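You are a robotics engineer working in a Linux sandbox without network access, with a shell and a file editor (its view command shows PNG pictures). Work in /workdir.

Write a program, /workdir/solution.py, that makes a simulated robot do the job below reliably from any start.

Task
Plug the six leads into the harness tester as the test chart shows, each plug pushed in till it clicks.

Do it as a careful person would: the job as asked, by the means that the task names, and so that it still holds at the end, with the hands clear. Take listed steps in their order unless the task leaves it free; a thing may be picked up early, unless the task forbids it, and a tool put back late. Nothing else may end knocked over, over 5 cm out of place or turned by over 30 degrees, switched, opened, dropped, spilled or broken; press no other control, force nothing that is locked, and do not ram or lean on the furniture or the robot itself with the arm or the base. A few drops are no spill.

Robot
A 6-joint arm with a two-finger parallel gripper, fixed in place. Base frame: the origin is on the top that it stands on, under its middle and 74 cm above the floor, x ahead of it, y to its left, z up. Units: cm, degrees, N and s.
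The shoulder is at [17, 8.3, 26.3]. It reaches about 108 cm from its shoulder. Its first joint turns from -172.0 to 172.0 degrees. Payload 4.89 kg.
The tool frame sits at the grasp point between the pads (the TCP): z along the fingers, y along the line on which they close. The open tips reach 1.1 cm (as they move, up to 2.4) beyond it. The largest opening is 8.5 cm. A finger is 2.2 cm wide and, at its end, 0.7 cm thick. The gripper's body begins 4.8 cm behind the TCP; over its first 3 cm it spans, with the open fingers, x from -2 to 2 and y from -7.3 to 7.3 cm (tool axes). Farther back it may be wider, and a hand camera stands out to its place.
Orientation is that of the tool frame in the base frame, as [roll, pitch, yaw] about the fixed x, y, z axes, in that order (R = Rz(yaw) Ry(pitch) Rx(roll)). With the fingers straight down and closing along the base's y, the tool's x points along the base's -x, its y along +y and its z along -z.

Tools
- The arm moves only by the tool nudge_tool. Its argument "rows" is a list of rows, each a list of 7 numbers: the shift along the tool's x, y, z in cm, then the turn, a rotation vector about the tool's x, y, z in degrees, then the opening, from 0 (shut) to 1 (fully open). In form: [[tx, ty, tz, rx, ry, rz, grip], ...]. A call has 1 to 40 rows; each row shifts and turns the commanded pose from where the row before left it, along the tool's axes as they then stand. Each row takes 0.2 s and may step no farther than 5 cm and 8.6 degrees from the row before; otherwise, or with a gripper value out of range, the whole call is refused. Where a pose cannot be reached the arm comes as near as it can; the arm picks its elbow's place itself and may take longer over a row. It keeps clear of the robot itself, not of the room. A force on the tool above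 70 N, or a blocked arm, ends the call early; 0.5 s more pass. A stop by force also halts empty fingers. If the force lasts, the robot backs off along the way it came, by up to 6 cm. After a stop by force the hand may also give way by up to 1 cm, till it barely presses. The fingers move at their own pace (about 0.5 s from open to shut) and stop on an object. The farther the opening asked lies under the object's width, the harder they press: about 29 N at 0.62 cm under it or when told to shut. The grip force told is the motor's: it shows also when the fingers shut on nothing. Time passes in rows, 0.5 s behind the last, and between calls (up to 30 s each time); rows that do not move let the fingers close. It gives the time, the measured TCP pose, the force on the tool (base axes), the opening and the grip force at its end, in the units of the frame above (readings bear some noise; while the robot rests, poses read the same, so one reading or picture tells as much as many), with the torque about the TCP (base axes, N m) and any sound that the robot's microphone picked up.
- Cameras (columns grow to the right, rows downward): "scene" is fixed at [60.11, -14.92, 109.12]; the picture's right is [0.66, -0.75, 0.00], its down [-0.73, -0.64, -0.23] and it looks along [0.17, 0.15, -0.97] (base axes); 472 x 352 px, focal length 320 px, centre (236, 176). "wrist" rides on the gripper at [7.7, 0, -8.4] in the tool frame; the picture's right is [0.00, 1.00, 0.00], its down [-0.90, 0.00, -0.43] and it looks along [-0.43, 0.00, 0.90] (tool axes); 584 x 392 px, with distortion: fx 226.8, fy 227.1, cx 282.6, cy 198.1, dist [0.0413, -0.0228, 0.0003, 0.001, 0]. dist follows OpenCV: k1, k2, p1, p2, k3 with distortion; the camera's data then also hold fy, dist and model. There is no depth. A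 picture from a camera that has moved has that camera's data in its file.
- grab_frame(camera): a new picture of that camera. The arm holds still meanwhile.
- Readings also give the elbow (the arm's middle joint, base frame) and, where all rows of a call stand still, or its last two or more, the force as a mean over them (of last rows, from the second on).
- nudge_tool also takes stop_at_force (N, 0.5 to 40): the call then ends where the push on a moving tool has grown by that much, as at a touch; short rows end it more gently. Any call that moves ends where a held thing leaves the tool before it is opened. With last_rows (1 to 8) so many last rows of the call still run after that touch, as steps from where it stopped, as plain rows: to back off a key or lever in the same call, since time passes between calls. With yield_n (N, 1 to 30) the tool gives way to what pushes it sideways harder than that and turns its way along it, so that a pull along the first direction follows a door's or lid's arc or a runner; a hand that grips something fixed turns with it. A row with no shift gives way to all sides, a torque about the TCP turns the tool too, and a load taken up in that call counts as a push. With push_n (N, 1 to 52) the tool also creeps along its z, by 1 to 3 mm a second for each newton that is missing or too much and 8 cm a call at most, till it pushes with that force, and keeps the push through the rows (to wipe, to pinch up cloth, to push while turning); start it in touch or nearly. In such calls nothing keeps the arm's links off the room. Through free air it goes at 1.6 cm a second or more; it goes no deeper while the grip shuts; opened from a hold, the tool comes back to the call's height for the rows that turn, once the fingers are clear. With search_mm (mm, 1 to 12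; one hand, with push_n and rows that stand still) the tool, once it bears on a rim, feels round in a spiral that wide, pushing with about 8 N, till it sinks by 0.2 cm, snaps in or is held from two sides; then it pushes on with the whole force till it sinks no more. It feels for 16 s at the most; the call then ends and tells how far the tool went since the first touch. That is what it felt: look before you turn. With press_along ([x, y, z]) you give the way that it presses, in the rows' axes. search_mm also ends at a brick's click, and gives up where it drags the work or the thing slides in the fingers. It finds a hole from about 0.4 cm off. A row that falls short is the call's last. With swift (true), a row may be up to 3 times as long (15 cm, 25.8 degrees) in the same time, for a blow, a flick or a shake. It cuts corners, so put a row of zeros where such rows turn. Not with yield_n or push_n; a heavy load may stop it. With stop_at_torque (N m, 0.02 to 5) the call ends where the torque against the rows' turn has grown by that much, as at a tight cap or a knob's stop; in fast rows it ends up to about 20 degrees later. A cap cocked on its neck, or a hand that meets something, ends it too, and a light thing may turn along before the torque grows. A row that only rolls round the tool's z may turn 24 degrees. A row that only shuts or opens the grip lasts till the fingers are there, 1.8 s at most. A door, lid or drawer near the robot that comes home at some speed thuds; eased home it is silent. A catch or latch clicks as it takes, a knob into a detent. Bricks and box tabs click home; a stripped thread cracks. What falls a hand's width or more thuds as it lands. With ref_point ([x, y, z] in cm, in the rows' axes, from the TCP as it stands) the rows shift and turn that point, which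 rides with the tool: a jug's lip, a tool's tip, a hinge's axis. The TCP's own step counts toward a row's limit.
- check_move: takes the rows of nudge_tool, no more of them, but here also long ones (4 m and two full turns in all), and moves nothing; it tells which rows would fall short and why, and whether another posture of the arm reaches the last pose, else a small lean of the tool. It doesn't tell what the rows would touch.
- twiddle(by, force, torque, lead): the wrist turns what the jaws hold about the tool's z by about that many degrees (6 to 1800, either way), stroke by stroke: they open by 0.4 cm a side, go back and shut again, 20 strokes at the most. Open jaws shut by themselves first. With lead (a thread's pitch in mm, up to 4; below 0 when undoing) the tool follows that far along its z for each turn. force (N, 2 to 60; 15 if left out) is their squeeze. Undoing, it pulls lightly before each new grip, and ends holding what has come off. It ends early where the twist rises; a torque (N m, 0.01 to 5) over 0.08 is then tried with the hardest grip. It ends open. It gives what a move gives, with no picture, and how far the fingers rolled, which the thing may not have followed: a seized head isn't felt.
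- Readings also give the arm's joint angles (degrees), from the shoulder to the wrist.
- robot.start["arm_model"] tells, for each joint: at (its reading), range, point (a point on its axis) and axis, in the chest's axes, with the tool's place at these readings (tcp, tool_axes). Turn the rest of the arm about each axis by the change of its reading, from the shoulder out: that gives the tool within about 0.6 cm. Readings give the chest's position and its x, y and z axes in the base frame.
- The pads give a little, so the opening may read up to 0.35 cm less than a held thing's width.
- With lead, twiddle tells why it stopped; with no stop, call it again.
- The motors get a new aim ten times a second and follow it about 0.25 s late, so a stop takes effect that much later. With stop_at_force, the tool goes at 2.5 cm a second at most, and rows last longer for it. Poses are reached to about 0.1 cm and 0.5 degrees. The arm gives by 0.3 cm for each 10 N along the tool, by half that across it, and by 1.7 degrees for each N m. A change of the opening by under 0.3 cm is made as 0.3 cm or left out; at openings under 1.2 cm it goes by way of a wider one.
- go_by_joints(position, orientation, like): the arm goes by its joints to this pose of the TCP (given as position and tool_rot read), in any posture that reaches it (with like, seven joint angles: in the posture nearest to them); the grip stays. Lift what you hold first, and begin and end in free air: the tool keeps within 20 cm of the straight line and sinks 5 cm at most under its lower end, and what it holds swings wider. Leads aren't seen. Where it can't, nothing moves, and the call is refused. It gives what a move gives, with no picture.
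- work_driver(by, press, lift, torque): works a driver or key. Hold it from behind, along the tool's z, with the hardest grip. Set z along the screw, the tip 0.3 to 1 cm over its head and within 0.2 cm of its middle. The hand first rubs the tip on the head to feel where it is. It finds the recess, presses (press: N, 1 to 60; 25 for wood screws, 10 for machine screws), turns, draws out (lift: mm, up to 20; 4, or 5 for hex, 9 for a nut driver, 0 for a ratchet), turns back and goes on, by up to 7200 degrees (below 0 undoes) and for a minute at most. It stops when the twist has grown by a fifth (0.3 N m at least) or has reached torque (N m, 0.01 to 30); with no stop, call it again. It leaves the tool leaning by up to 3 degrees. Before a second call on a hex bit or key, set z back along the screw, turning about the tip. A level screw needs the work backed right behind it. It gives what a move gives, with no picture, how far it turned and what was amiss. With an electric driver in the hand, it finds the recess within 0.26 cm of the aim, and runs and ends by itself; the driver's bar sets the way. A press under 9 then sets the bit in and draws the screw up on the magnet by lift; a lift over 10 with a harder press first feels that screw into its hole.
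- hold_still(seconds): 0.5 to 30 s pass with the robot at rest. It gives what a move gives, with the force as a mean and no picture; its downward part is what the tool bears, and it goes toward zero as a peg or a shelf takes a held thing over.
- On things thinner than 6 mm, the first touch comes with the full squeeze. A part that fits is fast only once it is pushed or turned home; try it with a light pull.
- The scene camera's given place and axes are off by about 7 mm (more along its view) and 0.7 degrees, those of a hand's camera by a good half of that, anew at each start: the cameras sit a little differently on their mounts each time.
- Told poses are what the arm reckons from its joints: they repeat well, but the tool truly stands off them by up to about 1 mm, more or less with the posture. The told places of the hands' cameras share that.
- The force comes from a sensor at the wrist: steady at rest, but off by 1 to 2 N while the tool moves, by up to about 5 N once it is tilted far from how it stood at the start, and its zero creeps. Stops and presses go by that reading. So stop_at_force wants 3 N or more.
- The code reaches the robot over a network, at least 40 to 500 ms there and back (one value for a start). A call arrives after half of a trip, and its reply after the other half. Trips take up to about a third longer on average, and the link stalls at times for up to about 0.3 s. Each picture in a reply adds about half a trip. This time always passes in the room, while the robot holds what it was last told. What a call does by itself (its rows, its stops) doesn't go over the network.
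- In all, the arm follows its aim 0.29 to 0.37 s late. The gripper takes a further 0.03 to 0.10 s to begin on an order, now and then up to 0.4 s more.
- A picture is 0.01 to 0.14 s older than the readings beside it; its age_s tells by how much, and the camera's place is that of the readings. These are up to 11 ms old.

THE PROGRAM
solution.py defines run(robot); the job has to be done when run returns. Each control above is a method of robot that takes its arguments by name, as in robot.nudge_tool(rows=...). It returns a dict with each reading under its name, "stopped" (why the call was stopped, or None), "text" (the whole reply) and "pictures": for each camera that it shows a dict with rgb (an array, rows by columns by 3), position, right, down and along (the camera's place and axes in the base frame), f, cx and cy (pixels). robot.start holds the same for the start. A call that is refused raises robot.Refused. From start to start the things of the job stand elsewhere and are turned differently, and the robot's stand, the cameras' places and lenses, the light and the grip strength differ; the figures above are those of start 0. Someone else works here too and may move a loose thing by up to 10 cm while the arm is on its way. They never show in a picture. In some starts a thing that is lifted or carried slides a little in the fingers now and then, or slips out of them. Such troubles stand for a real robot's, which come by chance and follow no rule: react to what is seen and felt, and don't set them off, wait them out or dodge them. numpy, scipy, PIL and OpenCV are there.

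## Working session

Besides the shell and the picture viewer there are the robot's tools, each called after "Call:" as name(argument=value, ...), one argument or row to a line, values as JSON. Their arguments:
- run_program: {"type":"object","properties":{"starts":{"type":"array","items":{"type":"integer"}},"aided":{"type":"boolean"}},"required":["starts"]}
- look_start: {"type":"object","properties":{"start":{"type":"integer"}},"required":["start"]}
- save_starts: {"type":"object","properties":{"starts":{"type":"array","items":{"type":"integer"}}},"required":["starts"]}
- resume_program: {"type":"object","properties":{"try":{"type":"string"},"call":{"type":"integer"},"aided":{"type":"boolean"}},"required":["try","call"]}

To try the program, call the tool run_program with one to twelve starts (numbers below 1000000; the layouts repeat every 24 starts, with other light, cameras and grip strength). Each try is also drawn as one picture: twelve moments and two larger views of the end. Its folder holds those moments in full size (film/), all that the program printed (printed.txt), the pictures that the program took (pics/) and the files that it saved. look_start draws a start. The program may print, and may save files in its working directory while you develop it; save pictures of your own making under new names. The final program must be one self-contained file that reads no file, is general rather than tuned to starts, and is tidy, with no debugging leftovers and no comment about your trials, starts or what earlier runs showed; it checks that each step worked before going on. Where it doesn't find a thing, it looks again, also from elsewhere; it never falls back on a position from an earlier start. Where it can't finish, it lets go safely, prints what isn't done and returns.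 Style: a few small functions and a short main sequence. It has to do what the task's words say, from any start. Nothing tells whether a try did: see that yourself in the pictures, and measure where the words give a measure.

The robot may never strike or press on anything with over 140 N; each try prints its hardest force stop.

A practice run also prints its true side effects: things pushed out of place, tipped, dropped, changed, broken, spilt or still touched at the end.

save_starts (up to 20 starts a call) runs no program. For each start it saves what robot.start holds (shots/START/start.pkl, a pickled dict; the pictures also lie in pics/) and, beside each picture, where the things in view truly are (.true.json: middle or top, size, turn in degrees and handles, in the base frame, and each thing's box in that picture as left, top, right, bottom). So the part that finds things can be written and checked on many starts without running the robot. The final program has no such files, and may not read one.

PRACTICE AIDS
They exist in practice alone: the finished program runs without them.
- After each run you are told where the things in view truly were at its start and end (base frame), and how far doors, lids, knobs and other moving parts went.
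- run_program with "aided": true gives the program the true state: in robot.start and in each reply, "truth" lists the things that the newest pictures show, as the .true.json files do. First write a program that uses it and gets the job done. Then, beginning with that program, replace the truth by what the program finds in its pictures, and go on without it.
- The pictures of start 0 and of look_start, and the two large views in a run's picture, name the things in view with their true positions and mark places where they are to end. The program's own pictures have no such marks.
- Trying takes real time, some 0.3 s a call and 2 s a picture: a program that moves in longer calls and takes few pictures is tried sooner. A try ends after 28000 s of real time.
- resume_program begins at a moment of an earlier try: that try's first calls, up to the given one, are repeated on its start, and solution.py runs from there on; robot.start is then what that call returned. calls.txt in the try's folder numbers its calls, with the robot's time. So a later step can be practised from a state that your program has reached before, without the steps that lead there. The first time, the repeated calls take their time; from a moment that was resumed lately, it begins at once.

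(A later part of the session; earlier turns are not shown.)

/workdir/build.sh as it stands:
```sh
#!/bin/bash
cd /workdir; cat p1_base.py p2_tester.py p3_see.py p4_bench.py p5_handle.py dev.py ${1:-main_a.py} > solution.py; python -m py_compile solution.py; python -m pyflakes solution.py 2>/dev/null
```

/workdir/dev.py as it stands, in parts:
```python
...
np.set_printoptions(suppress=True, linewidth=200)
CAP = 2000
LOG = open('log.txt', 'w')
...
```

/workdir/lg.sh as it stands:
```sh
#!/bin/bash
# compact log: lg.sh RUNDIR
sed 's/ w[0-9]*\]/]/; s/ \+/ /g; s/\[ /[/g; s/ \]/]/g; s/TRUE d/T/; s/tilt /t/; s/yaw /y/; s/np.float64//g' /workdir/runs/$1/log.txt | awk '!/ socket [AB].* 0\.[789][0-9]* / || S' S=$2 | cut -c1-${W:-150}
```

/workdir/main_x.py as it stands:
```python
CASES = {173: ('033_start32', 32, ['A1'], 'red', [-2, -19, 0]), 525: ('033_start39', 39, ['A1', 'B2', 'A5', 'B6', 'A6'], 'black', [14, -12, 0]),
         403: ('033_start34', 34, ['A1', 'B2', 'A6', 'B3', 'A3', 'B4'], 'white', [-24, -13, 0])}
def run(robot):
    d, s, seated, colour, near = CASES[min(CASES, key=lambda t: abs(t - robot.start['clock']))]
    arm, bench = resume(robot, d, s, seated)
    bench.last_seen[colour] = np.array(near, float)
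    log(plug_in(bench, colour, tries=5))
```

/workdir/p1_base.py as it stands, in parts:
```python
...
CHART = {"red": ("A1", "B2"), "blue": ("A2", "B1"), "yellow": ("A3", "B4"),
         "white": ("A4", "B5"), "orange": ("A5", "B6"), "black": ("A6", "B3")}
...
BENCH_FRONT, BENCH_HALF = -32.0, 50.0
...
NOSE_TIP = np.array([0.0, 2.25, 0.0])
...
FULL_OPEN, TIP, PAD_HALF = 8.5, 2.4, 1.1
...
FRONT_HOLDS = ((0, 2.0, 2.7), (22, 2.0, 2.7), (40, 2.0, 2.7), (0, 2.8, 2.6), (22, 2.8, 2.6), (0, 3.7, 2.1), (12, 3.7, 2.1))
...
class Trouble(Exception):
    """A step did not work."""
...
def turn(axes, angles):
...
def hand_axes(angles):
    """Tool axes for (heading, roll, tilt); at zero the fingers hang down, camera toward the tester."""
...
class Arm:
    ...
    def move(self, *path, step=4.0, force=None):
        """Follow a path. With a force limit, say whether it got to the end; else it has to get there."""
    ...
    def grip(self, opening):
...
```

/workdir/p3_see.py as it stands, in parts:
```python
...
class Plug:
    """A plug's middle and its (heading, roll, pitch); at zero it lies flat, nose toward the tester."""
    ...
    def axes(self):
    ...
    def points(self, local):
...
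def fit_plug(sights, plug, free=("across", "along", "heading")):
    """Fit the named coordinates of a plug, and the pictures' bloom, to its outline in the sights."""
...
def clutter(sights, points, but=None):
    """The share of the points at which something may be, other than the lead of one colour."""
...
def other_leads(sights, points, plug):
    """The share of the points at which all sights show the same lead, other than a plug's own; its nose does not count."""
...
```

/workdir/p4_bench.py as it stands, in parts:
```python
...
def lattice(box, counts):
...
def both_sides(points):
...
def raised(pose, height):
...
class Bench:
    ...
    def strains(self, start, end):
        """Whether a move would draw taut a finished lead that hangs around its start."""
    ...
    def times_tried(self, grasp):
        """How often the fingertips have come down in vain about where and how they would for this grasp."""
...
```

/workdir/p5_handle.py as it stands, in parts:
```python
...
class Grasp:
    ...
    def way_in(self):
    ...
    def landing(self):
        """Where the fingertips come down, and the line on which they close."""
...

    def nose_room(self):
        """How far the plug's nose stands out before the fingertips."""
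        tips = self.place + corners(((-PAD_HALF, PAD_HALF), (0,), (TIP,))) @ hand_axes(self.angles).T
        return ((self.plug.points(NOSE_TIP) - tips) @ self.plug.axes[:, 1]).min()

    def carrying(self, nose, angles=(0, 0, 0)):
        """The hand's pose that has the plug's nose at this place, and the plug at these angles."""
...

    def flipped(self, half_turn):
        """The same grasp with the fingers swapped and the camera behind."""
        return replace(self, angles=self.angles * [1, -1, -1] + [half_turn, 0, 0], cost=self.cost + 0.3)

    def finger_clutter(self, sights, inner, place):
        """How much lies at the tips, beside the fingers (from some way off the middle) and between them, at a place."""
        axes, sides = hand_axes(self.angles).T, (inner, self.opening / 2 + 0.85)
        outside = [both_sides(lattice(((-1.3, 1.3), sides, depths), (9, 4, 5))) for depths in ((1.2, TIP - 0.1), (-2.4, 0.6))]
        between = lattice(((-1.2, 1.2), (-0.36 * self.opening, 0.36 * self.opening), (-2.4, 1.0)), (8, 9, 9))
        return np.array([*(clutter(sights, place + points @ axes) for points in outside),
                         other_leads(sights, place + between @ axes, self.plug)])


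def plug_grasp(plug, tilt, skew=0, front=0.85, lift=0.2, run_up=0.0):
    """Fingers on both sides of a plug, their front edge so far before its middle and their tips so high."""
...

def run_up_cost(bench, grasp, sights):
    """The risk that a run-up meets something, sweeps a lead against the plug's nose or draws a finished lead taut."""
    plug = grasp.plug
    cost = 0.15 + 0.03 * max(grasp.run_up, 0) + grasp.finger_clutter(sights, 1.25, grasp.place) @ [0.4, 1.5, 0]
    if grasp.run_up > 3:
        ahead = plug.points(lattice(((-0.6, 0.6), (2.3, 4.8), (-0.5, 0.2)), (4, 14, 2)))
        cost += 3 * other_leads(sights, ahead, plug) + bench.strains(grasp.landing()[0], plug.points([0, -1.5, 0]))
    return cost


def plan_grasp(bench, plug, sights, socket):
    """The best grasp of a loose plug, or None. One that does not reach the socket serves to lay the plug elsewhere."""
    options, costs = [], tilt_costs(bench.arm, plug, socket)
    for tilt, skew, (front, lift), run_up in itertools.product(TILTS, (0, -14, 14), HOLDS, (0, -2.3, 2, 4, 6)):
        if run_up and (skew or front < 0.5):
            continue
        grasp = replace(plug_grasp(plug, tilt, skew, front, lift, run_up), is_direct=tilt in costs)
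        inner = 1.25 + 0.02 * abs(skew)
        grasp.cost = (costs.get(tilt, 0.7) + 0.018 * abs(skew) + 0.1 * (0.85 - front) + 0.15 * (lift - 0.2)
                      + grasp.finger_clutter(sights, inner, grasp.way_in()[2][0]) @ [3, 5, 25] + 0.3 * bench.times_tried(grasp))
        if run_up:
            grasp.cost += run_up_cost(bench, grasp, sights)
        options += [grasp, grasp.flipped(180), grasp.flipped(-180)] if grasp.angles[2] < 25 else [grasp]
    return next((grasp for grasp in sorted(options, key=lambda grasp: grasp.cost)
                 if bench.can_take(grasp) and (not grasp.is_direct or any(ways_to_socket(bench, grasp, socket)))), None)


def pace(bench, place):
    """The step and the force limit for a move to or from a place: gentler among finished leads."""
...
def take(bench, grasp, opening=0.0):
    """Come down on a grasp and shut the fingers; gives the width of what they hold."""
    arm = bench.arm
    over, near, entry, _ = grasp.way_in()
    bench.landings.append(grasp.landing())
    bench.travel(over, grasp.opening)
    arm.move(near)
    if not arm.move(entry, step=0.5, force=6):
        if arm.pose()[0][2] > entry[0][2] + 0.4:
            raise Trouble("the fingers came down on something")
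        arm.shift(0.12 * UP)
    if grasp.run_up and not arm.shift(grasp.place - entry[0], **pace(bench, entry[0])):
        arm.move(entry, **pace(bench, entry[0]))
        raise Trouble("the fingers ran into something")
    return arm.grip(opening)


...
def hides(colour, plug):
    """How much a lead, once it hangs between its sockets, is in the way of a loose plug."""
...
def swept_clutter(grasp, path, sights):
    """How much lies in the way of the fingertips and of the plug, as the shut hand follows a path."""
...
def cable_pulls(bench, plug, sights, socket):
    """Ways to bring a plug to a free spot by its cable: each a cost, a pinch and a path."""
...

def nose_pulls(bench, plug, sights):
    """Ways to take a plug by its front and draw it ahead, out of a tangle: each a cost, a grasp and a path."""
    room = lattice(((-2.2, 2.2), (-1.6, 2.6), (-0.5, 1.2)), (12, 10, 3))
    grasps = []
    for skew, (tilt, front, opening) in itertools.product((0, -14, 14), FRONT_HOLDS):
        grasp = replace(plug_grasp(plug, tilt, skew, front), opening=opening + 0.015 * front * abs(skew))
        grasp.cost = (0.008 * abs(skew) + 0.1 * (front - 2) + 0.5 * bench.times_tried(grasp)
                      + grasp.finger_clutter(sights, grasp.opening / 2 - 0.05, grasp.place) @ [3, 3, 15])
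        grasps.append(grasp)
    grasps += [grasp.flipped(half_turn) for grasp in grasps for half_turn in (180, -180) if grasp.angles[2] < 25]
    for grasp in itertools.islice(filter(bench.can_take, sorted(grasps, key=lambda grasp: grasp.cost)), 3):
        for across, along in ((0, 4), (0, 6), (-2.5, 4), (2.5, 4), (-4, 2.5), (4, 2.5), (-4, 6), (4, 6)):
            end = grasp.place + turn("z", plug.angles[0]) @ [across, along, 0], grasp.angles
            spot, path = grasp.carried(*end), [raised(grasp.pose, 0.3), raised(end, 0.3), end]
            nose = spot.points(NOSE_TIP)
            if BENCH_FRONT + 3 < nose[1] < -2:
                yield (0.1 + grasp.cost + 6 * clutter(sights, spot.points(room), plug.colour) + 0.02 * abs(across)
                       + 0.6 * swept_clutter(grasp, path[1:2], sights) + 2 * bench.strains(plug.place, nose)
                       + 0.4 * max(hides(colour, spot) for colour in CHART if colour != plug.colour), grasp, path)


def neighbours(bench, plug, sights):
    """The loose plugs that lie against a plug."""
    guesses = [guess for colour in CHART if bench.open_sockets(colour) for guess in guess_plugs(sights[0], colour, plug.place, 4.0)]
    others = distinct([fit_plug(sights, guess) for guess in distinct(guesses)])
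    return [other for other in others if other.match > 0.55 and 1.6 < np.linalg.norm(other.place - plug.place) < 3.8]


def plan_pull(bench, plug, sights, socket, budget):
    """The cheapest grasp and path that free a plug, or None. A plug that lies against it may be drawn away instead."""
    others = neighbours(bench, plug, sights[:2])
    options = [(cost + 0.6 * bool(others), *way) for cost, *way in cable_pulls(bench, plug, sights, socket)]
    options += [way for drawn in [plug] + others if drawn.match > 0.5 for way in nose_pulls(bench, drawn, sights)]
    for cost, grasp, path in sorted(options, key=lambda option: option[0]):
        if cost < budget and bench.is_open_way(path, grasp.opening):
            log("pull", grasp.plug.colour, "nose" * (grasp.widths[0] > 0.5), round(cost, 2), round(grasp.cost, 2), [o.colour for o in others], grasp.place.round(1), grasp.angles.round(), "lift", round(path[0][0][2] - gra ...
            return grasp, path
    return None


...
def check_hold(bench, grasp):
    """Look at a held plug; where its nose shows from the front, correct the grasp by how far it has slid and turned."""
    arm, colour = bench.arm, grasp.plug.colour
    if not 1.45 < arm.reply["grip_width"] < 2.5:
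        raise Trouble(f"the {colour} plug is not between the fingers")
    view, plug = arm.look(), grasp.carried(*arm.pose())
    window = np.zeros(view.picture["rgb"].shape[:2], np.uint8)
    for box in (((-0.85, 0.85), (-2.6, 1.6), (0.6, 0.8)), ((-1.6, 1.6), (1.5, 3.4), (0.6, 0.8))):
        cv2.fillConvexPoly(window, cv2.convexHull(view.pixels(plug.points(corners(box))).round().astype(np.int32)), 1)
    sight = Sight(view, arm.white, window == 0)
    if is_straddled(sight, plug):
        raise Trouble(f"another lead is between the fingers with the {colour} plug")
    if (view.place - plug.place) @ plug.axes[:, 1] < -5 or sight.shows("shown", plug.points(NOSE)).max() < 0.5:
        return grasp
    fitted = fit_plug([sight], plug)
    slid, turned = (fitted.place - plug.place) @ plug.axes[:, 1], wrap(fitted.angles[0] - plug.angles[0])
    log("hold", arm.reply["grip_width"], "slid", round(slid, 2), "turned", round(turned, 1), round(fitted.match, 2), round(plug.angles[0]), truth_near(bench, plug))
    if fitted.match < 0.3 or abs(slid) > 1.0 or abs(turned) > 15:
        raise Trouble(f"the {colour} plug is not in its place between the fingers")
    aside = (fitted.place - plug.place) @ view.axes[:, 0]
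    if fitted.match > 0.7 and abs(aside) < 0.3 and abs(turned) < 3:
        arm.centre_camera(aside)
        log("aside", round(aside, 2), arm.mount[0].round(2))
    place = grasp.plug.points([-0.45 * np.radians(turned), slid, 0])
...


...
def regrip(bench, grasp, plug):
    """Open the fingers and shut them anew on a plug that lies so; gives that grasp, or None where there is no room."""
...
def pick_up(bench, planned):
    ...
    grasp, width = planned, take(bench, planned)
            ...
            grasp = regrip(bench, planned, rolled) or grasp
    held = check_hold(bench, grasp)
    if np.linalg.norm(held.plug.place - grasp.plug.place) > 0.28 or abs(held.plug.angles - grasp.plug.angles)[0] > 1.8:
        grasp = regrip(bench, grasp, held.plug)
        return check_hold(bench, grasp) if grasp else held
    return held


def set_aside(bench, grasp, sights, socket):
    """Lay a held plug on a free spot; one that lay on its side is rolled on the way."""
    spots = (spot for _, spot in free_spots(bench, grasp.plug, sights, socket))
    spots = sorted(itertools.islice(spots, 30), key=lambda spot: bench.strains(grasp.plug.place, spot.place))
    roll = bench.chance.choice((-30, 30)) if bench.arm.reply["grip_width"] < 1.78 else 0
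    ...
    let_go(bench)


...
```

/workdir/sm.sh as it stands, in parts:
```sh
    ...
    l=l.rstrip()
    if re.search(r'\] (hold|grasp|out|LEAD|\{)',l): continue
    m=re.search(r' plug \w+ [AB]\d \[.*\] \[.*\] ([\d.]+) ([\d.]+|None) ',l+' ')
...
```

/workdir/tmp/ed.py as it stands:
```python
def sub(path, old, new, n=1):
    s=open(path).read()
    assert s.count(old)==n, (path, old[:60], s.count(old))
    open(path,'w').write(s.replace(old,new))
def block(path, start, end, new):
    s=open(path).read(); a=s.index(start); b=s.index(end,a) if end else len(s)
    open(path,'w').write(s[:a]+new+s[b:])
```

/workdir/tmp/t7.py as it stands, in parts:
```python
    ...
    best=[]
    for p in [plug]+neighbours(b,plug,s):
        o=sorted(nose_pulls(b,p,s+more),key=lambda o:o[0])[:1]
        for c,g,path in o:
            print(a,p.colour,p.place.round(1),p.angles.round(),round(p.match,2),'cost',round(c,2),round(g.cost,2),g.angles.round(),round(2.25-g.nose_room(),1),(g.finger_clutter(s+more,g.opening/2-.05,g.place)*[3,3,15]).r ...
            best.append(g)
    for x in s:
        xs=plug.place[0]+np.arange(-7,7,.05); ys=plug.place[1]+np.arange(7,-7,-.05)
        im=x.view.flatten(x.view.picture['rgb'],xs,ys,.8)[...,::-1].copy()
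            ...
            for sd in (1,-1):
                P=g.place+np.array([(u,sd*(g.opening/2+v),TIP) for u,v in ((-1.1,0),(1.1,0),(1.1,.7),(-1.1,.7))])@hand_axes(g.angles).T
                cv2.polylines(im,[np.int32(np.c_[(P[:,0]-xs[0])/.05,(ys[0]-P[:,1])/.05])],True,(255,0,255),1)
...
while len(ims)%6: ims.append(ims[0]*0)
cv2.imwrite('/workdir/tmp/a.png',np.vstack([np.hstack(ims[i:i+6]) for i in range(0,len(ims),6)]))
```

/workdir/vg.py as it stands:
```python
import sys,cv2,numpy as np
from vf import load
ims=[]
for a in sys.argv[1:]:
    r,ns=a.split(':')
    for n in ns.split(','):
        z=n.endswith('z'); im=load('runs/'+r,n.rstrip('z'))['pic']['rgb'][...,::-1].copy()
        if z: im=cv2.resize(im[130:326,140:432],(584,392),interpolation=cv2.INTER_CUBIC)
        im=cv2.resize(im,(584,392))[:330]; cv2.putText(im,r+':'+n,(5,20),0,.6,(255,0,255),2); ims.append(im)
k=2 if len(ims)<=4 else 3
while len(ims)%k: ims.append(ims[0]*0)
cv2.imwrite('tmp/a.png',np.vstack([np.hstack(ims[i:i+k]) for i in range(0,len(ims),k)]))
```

View /workdir/tmp/a.png

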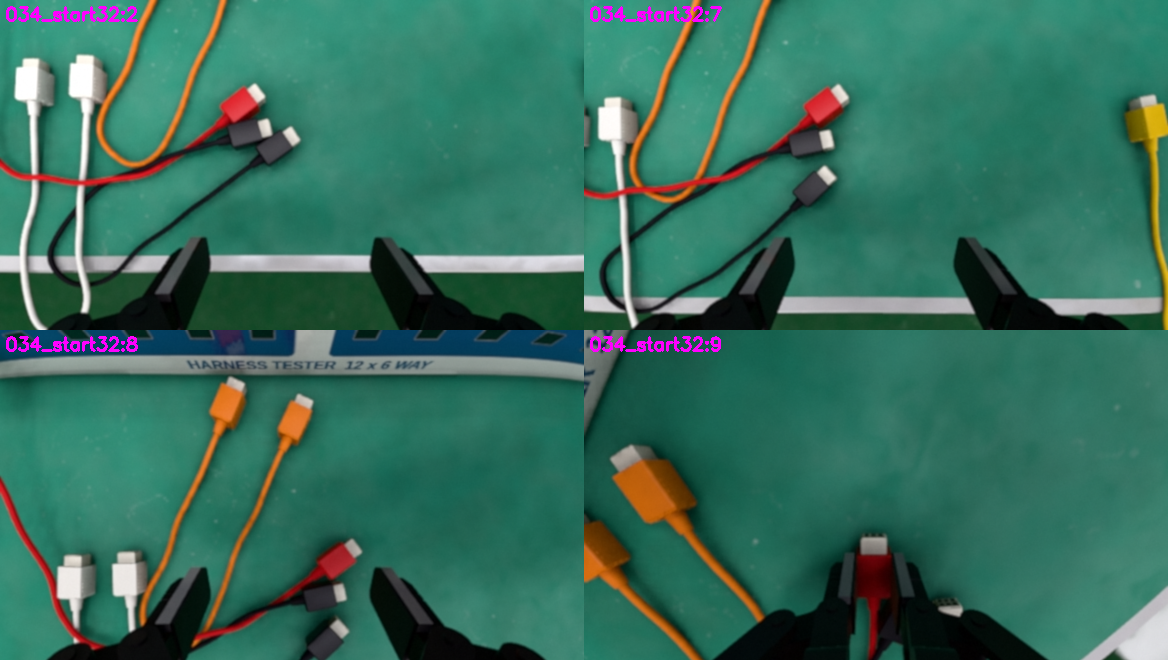

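```bash
cd /workdir && python - <<'E'
exec(open('/workdir/tmp/ed.py').read())
block('p5_handle.py','def nose_pulls','def neighbours','''def front_grasps(bench, plug, sights):
    """Grips on the front of a plug or on its nose alone; those with room come first."""
    options = []
    for skew, (tilt, front, opening) in itertools.product((0, -14, 14), FRONT_HOLDS):
        grasp = replace(plug_grasp(plug, tilt, skew, front), opening=opening + 0.015 * front * abs(skew))
        grasp.cost = (0.008 * abs(skew) + 0.1 * (front - 1) + 0.5 * bench.times_tried(grasp)
                      + grasp.finger_clutter(sights, grasp.opening / 2 - 0.05, grasp.place) @ [3, 3, 15])
        options += grasp.either_way()
    return filter(bench.can_take, sorted(options, key=lambda grasp: grasp.cost))


def nose_pulls(bench, plug, sights, crowd):
    """Ways to draw a plug out of a tangle by its front, best away from a crowd of plugs: each a cost, a grasp and a path."""
    room = lattice(((-2.2, 2.2), (-1.6, 2.6), (-0.5, 1.2)), (12, 10, 3))
    beside = sum((other.place - plug.place) @ plug.axes[:, 0] for other in crowd)
    for grasp in itertools.islice(front_grasps(bench, plug, sights), 3):
        for across, along in ((0, 4), (0, 6), (-2.5, 4), (2.5, 4), (-4, 2), (4, 2), (-4, 6), (4, 6)):
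            place = plug.place + turn("z", plug.angles[0]) @ [across, along, 0]
            spot = Plug(plug.colour, place, plug.angles - [5 * across, 0, 0])
            nose = spot.points(NOSE_TIP)
            end = grasp.carrying(nose, spot.angles)
            path = [raised(grasp.pose, 0.3), raised(end, 0.3), end]
            if BENCH_FRONT + 3 < nose[1] < -2:
                yield (grasp.cost + 6 * clutter(sights, spot.points(room), plug.colour) + 0.03 * across * np.clip(beside, -2, 2)
                       + 0.6 * swept_clutter(grasp, path[1:2], sights) + 2 * bench.strains(plug.place, nose)
                       + 0.4 * max(hides(colour, spot) for colour in CHART if colour != plug.colour), grasp, path)


''')
block('p5_handle.py','    others = neighbours','    for cost, grasp, path in sorted','''    crowd = [plug] + neighbours(bench, plug, sights[:2])
    options = [(cost + 0.6 * (len(crowd) > 1), *way) for cost, *way in cable_pulls(bench, plug, sights, socket)]
    options += [way for drawn in crowd if drawn.match > 0.5 for way in nose_pulls(bench, drawn, sights, crowd)]
''')
sub('p5_handle.py','[o.colour for o in others]','[o.colour for o in crowd[1:]]')
block('p5_handle.py','    def flipped','    def finger_clutter','''    def either_way(self):
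        """This grasp and, for a hand that stands steep enough, the same with the fingers swapped and the camera behind."""
        return [self] + [replace(self, angles=self.angles * [1, -1, -1] + [half_turn, 0, 0], cost=self.cost + 0.3)
                         for half_turn in (180, -180) if self.angles[2] < 25]

''')
sub('p5_handle.py','options += [grasp, grasp.flipped(180), grasp.flipped(-180)] if grasp.angles[2] < 25 else [grasp]','options += grasp.either_way()')
E
./build.sh main_x.py
```

```text
(no output)
```

Call:
resume_program(
  try="033_start39",
  call=237,
  aided=true,
)

```text
start 39: the program ran to its end; ended at 723 s after 109 calls; force stops 0; side effects: none; picture: runs/035_start39/film.png
truly, at the start (base frame, cm): red lead middle [85.0, 1.0, 0.3]; red plug middle [80.5, 12.6, 0.8], turned 8.0 degrees; red plug middle [86.0, 13.4, 0.8], turned 8.0 degrees; blue lead middle [36.8, -1.7, 0.3]; blue plug middle [40.1, 10.2, 0.8], turned -29.0 degrees; blue plug middle [45.0, 7.5, 0.8], turned -29.0 degrees; yellow lead middle [105.4, 1.5, 0.4]; white lead middle [52.7, 0.7, 0.3]; white plug middle [52.8, 13.1, 0.8], turned -13.0 degrees; white plug middle [58.2, 11.8, 0.8], turned -13.0 degrees; orange lead middle [67.0, 1.7, 0.3]; orange plug middle [65.5, 14.0, 0.8], turned -6.0 degrees; orange plug middle [71.1, 13.4, 0.8], turned -6.0 degrees; black lead middle [100.9, 3.6, 0.5]; black plug middle [91.5, 11.6, 0.8], turned 35.0 degrees; black plug middle [95.9, 15.0, 0.8], turned 35.0 degrees
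truly, at the end (base frame, cm): red lead middle [67.8, 10.0, 2.4]; red plug middle [51.5, 18.1, 4.6], turned 1.0 degrees; red plug middle [83.7, 18.1, 4.6], turned 0.0 degrees; blue lead middle [36.8, -1.7, 0.3]; blue plug middle [40.1, 10.2, 0.8], turned -29.0 degrees; blue plug middle [45.0, 7.5, 0.8], turned -29.0 degrees; yellow lead middle [93.4, -5.5, 0.3]; yellow plug middle [91.5, 5.1, 0.8], turned -36.0 degrees; yellow plug middle [103.7, 5.4, 0.8], turned -32.0 degrees; white lead middle [52.7, 0.7, 0.3]; white plug middle [52.8, 13.1, 0.8], turned -13.0 degrees; orange lead middle [79.9, 3.6, 1.8]; orange plug middle [68.5, 18.0, 4.6], turned 7.0 degrees; orange plug middle [98.0, 5.6, 1.0], turned -50.0 degrees; black lead middle [80.8, 2.2, 1.3]; black plug middle [90.4, 7.4, 0.8], turned -12.0 degrees
```

```bash
cd /workdir && ./lg.sh 035_start39 1 | grep -v ' socket \| aside\| out '
```

```text
[c6 f3 t531] plug black B3 [13.91 -11.62 0.8] [5. 0. 0.] 0.74 2.05 
[c10 f5 t537] pull yellow nose 0.93 0.66 ['yellow'] [16.8 -11.8 2.8] [-38. 0. 12.] lift 0.3 by [6.3 3.7]
[c13 f5 t551] TROUBLE the fingers came down on something
[c25 f10 t568] plug black B3 [13.88 -11.42 0.8] [3.8 0. 0.] 0.75 2.05 
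[c29 f12 t573] pull yellow nose 1.26 0.99 ['yellow'] [16.4 -11.4 2.8] [-25. 0. 12.] lift 0.3 by [6.8 3.3]
[c32 f12 t587] TROUBLE the fingers came down on something
[c44 f17 t605] plug black B3 [13.91 -11.4 0.8] [2.9 0. 0.] 0.73 2.07 
[c48 f19 t611] pull yellow nose 1.4 1.16 ['yellow'] [16.8 -11.7 2.8] [-40. 0. 12.] lift 0.3 by [6.4 3.5]
[c51 f19 t625] TROUBLE the fingers came down on something
[c63 f24 t643] plug black B3 [13.86 -11.36 0.8] [2.7 0. 0.] 0.74 2.05 
[c67 f26 t651] pull black nose 1.49 1.06 ['yellow'] [13.8 -11.3 2.8] [17. 0. 22.] lift 0.3 by [-4.1 1.8]
[c70 f26 t663] TROUBLE the fingers came down on something
[c82 f31 t680] plug black B3 [13.97 -11.23 0.8] [-3.2 0. 0.] 0.74 1.04 
[c87 f31 t697] grasp [-3.2 0. 22.] 2.75 run-up 6 1.04 1.93 True
[c88 f32 t697] hold 1.93 slid -0.08 turned 0.4 0.21 -3 
[c88 f32 t697] TROUBLE the black plug is not in its place between the fingers
[c91 f32 t702] ['heard: pop']
[c109 f41 t722] False
```

```bash
cd /workdir && sed -i 's/for p in \[plug\]+neighbours(b,plug,s):/crowd=[plug]+neighbours(b,plug,s)\n    for p in crowd:/; s/nose_pulls(b,p,s+more)/nose_pulls(b,p,s+more,crowd)/; s/np.arange(-7,7,.05)/np.arange(-5,5,.025)/; s/np.arange(7,-7,-.05)/np.arange(5,-5,-.025)/; s#/.05#/.025#g; s/%6/%4/; s/i+6/i+4/; s/len(ims),6/len(ims),4/' tmp/t7.py; cp runs/033_start39/calib.pkl /tmp/c.pkl; python tmp/t7.py 035/39:3 035/39:10; cp tmp/a.png tmp/b.png; python vg.py 035_start39:32z,33; python -c "
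import cv2,numpy as np
a=cv2.imread('tmp/a.png');b=cv2.imread('tmp/b.png');a=np.pad(a,((0,0),(0,b.shape[1]-a.shape[1]),(0,0)));cv2.imwrite('tmp/a.png',np.vstack([b,a]))"; sed -n '248,252p' runs/035_start39/calls.txt
```

```text
035/39:3 black [ 13.9 -11.6   0.8] [5. 0. 0.] 0.74 cost 1.56 1.12 [19.  0. 22.] 2.0 [0.54 0.25 0.12] [-4.2  1.6  0. ]
035/39:3 yellow [ 15.5 -13.5   0.8] [-24.   0.   0.] 0.85 cost 0.84 0.57 [-38.   0.   0.] 3.7 [0.16 0.02 0.  ] [6.3 3.7 0. ]
035/39:10 black [ 13.9 -11.4   0.8] [4. 0. 0.] 0.75 cost 1.51 1.08 [18.  0. 22.] 2.0 [0.54 0.23 0.11] [-4.1  1.7  0. ]
035/39:10 yellow [ 15.5 -13.4   0.8] [-25.   0.   0.] 0.84 cost 0.84 0.57 [-39.   0.   0.] 3.7 [0.17 0.02 0.  ] [6.4 3.6 0. ]
248 547.1 s nudge_tool
249 548.1 s nudge_tool
250 550.9 s nudge_tool
251 554.2 s nudge_tool
252 556.8 s nudge_tool
```

View /workdir/tmp/a.png

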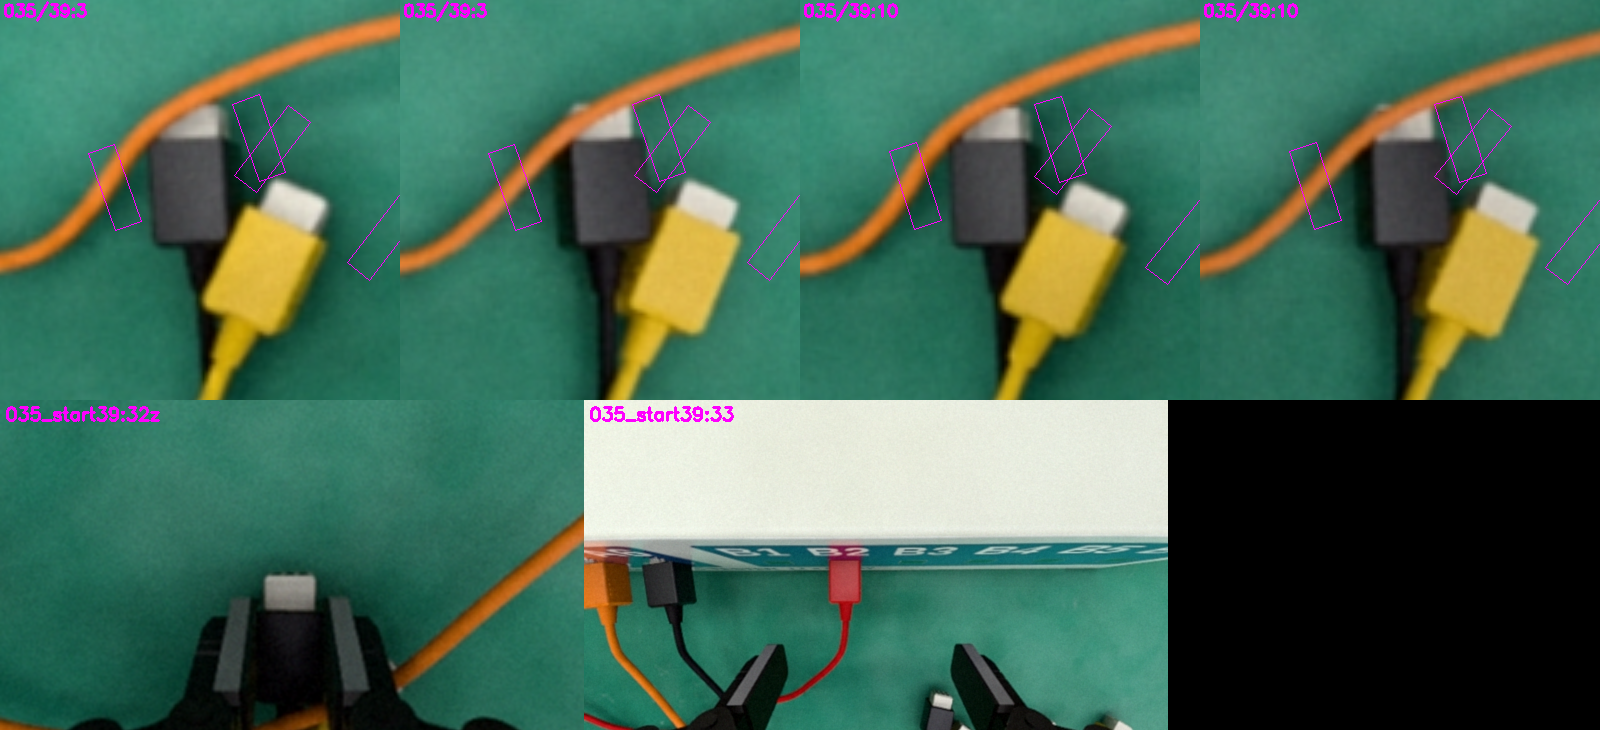

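```bash
cd /workdir && python - <<'E'
exec(open('/workdir/tmp/ed.py').read())
block('p5_handle.py','def run_up_cost','def plan_grasp','''def grasp_risk(bench, grasp, sights):
    """The risk that the fingers meet something; a run-up may also sweep a lead against the nose or draw it taut."""
    plug, inner = grasp.plug, grasp.opening / 2 - 0.12
    risk = grasp.finger_clutter(sights, inner, grasp.way_in()[2][0]) @ [3, 5, 25] + 0.3 * bench.times_tried(grasp)
    if grasp.run_up:
        risk += 0.15 + 0.03 * max(grasp.run_up, 0) + grasp.finger_clutter(sights, inner, grasp.place) @ [0.4, 1.5, 0]
    if grasp.run_up > 3:
        ahead = plug.points(lattice(((-0.6, 0.6), (2.3, 4.8), (-0.5, 0.2)), (4, 14, 2)))
        risk += 3 * other_leads(sights, ahead, plug) + bench.strains(grasp.landing()[0], plug.points([0, -1.5, 0]))
    return risk


''')
block('p5_handle.py','        inner = 1.25 + 0.02 * abs(skew)\n','        options += grasp.either_way()','''        grasp.cost = (costs.get(tilt, 0.7) + 0.018 * abs(skew) + 0.1 * (0.85 - front) + 0.15 * (lift - 0.2)
                      + grasp_risk(bench, grasp, sights))
''')
block('p5_handle.py','def front_grasps','    return filter(bench.can_take','''def front_grasps(bench, plug, sights, crowd):
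    """Grips on the front of a plug or on its nose alone that miss the other plugs of a crowd; the safest come first."""
    options = []
    for skew, run_up, (tilt, front, opening) in itertools.product((0, -14, 14), (0, 1.5), FRONT_HOLDS):
        grasp = replace(plug_grasp(plug, tilt, skew, front, run_up=run_up), opening=opening + 0.015 * front * abs(skew))
        if not any(grasp.lands_on(other) for other in crowd if other is not plug):
            grasp.cost = 0.008 * abs(skew) + 0.1 * (front - 2) + grasp_risk(bench, grasp, sights)
            options += grasp.either_way()
''')
sub('p5_handle.py','front_grasps(bench, plug, sights), 3)','front_grasps(bench, plug, sights, crowd), 3)')
sub('p5_handle.py','''    def nose_room(self):''','''    def lands_on(self, plug):
        """Whether a finger would come down on some other plug."""
        tips = both_sides(lattice(((-1.3, 1.3), (self.opening / 2, self.opening / 2 + 1), (0.8, TIP)), (10, 4, 3)))
        local = (self.way_in()[2][0] + tips @ hand_axes(self.angles).T - plug.place) @ plug.axes
        return ((local > [-1.1, -1.4, -2]) & (local < [1.1, 2.3, 1])).all(1).any()

    def nose_room(self):''')
sub('p5_handle.py','''        arm.move(entry, **pace(bench, entry[0]))
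        raise Trouble("the fingers ran into something")
    return arm.grip(opening)
''','''        back_out(bench, grasp)
        raise Trouble("the fingers ran into something")
    return arm.grip(opening)


def back_out(bench, grasp):
    """Open the fingers and undo a run-up, so that a lead that it swept along lies slack again."""
    bench.arm.grip(grasp.opening)
    bench.arm.move(grasp.way_in()[2], step=0.4, force=8)
''')
sub('p5_handle.py','''    fitted = fit_plug([sight], plug)
''','''    fitted = fit_plug([sight], plug)
    if fitted.match < 0.6:
        fitted = max(fitted, fit_plug([sight], replace(plug, place=plug.points([0, -1.2, 0]))), key=lambda fit: fit.match)
''')
sub('p5_handle.py','or abs(slid) > 1.0 or','or not -1.7 < slid < 1.0 or')
block('p5_handle.py','    held = check_hold(bench, grasp)\n','def set_aside','''    try:
        held = check_hold(bench, grasp)
        has_moved = np.linalg.norm(held.plug.place - grasp.plug.place) > 0.28 or abs(held.plug.angles - grasp.plug.angles)[0] > 1.8
        again = has_moved and regrip(bench, grasp, held.plug)
        return check_hold(bench, again) if again else held
    except Trouble:
        back_out(bench, planned)
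        raise


''')
sub('tmp/t7.py','round(2.25-g.nose_room(),1),','round(2.25-g.nose_room(),1),g.run_up,')
sub('tmp/t7.py','P=g.place+','P=g.way_in()[2][0]+')
E
python tmp/t7.py 035/39:3 033/39:75 033/32:31 033/34:54 033/34:61 033/25:61 | cut -c1-170; python tmp/t6.py 033/34:109 033/25:61 033/47:108 033/47:128 033/32:123 033/32:185 033/39:86 | grep -v '^   '
```

```text
035/39:3 black [ 13.9 -11.6   0.8] [5. 0. 0.] 0.74 cost 1.09 0.66 [19.  0. 12.] 3.7 1.5 [0.43 0.16 0.55] [-4.4  1.6  0. ]
035/39:3 yellow [ 15.5 -13.5   0.8] [-24.   0.   0.] 0.85 cost 1.1 0.83 [-38.   0.  12.] 3.7 1.5 [0.21 0.07 0.  ] [6.3 3.7 0. ]
033/39:75 black [ 14.4 -14.8   0.8] [-20.   0.   0.] 0.76 cost 1.61 1.18 [-6.  0. 22.] 2.0 1.5 [0.44 0.29 0.18] [-1.8  7.   0. ]
033/39:75 yellow [ 15.1 -17.2   0.8] [-48.   0.   0.] 0.81 cost 0.33 0.53 [-62.   0.   0.] 3.7 1.5 [0.18 0.05 0.01] [ 4.3 -1.9  0. ]
033/32:31 red [ -2.4 -19.5   0.8] [-52.   0.   0.] 0.81 cost 0.69 0.43 [-38.   0.   0.] 3.7 0 [0.01 0.04 0.03] [2.1 7.  0. ]
033/32:31 black [ -2.  -21.6   0.8] [-76.   0.   0.] 0.57 cost 2.38 2.5 [-90.   0.   0.] 3.7 1.5 [1.07 1.28 0.01] [ 2.9 -3.7  0. ]
033/34:54 white [-20.9 -12.    0.8] [-15.   0.   0.] 0.74 cost 2.99 2.5 [-29.   0.  22.] 2.8 1.5 [0.47 0.18 0.  ] [-3.9  3.1  0. ]
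033/34:61 white [-25.4 -12.5   0.8] [-13.   0.   0.] 0.75 cost 0.8 0.55 [-13.  -0.  12.] 3.7 1.5 [0.39 0.26 0.  ] [ 0.9  3.9 -0. ]
033/25:61 orange [ -2.1 -11.8   0.8] [5. 0. 0.] 0.6 cost 1.14 0.62 [19.  0. 12.] 3.7 1.5 [0.03 0.24 0.12] [-2.8  3.8  0. ]
033/34:109 blue A2 [-23.27  -8.11   0.8 ] old 0.77 new (np.float64(0.77), 0) | pull blue  2.11 0.41 [] [-12.1 -15.3   2.5] [45.  0.  5.] lift 0.7 by [ 4.1 -8. ]
033/25:61 orange B6 [ -2.07 -11.77   0.8 ] old 0.73 new (np.float64(0.82), -2.3) | pull orange nose 1.49 0.74 [] [-2.9 -9.3  2.6] [199.   0.   0.] lift 0.3 by [0.3 4.1]
033/47:108 yellow B4 [19.18 -9.25  0.8 ] old 1.12 new (np.float64(1.12), 6) | pull yellow  2.83 1.24 [] [ 14.1 -10.8   2.5] [-53.   0.   5.] lift 0.7 by [-2.9  0.6]
033/47:128 yellow B4 [ 18.37 -10.09   0.8 ] old 0.89 new (np.float64(0.84), 4) | pull yellow  3.32 1.6 [] [ 14.2 -11.    2.5] [-60.   0.   5.] lift 4.0 by [-10.5   0.5]
033/32:123 white B5 [-19.74 -19.99   0.8 ] old 0.65 new (np.float64(0.86), -2.3) | pull white nose 0.14 0.3 ['white'] [-18.3 -15.9   2.6] [-43.   0.   0.] lift 0.3 by [-0.7  4.6]
033/32:185 black B3 [-20.48 -22.17   0.8 ] old 0.73 new (np.float64(0.74), 6) | pull black nose 0.19 0.39 ['black'] [-17.9 -21.9   2.6] [-85.   0.   0.] lift 0.3 by [ 3.2 -3.4]
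033/39:86 black B3 [  5.44 -16.63   0.8 ] old 0.85 new (np.float64(1.37), 2) | pull black nose 1.56 1.02 ['yellow'] [  5.6 -14.    2.6] [-4.  0.  0.] lift 0.3 by [-4.8  2.2]
```

```bash
cd /workdir && python - <<'E'
exec(open('/workdir/tmp/ed.py').read())
block('p1_base.py','AIMS = ','FLUSH','''AIMS = [(0, 0, 0), (0, 0.27, 0), (0, -0.25, 0), (0, 0, -4), (0, 0, 4), (-0.16, 0, 0), (0.16, 0, 0),
        (0, 0.55, 0), (0, -0.5, 0), (0, 0, -8), (0, 0, 8)]
''')
sub('dev.py','CAP = 2000','CAP = 2500')
sub('sm.sh','(hold|grasp|out|LEAD|','(hold|grasp|out|aside|LEAD|')
E
./build.sh; mkdir -p old/v7a; cp p?_*.py main_a.py old/v7a/
```

```text
(no output)
```

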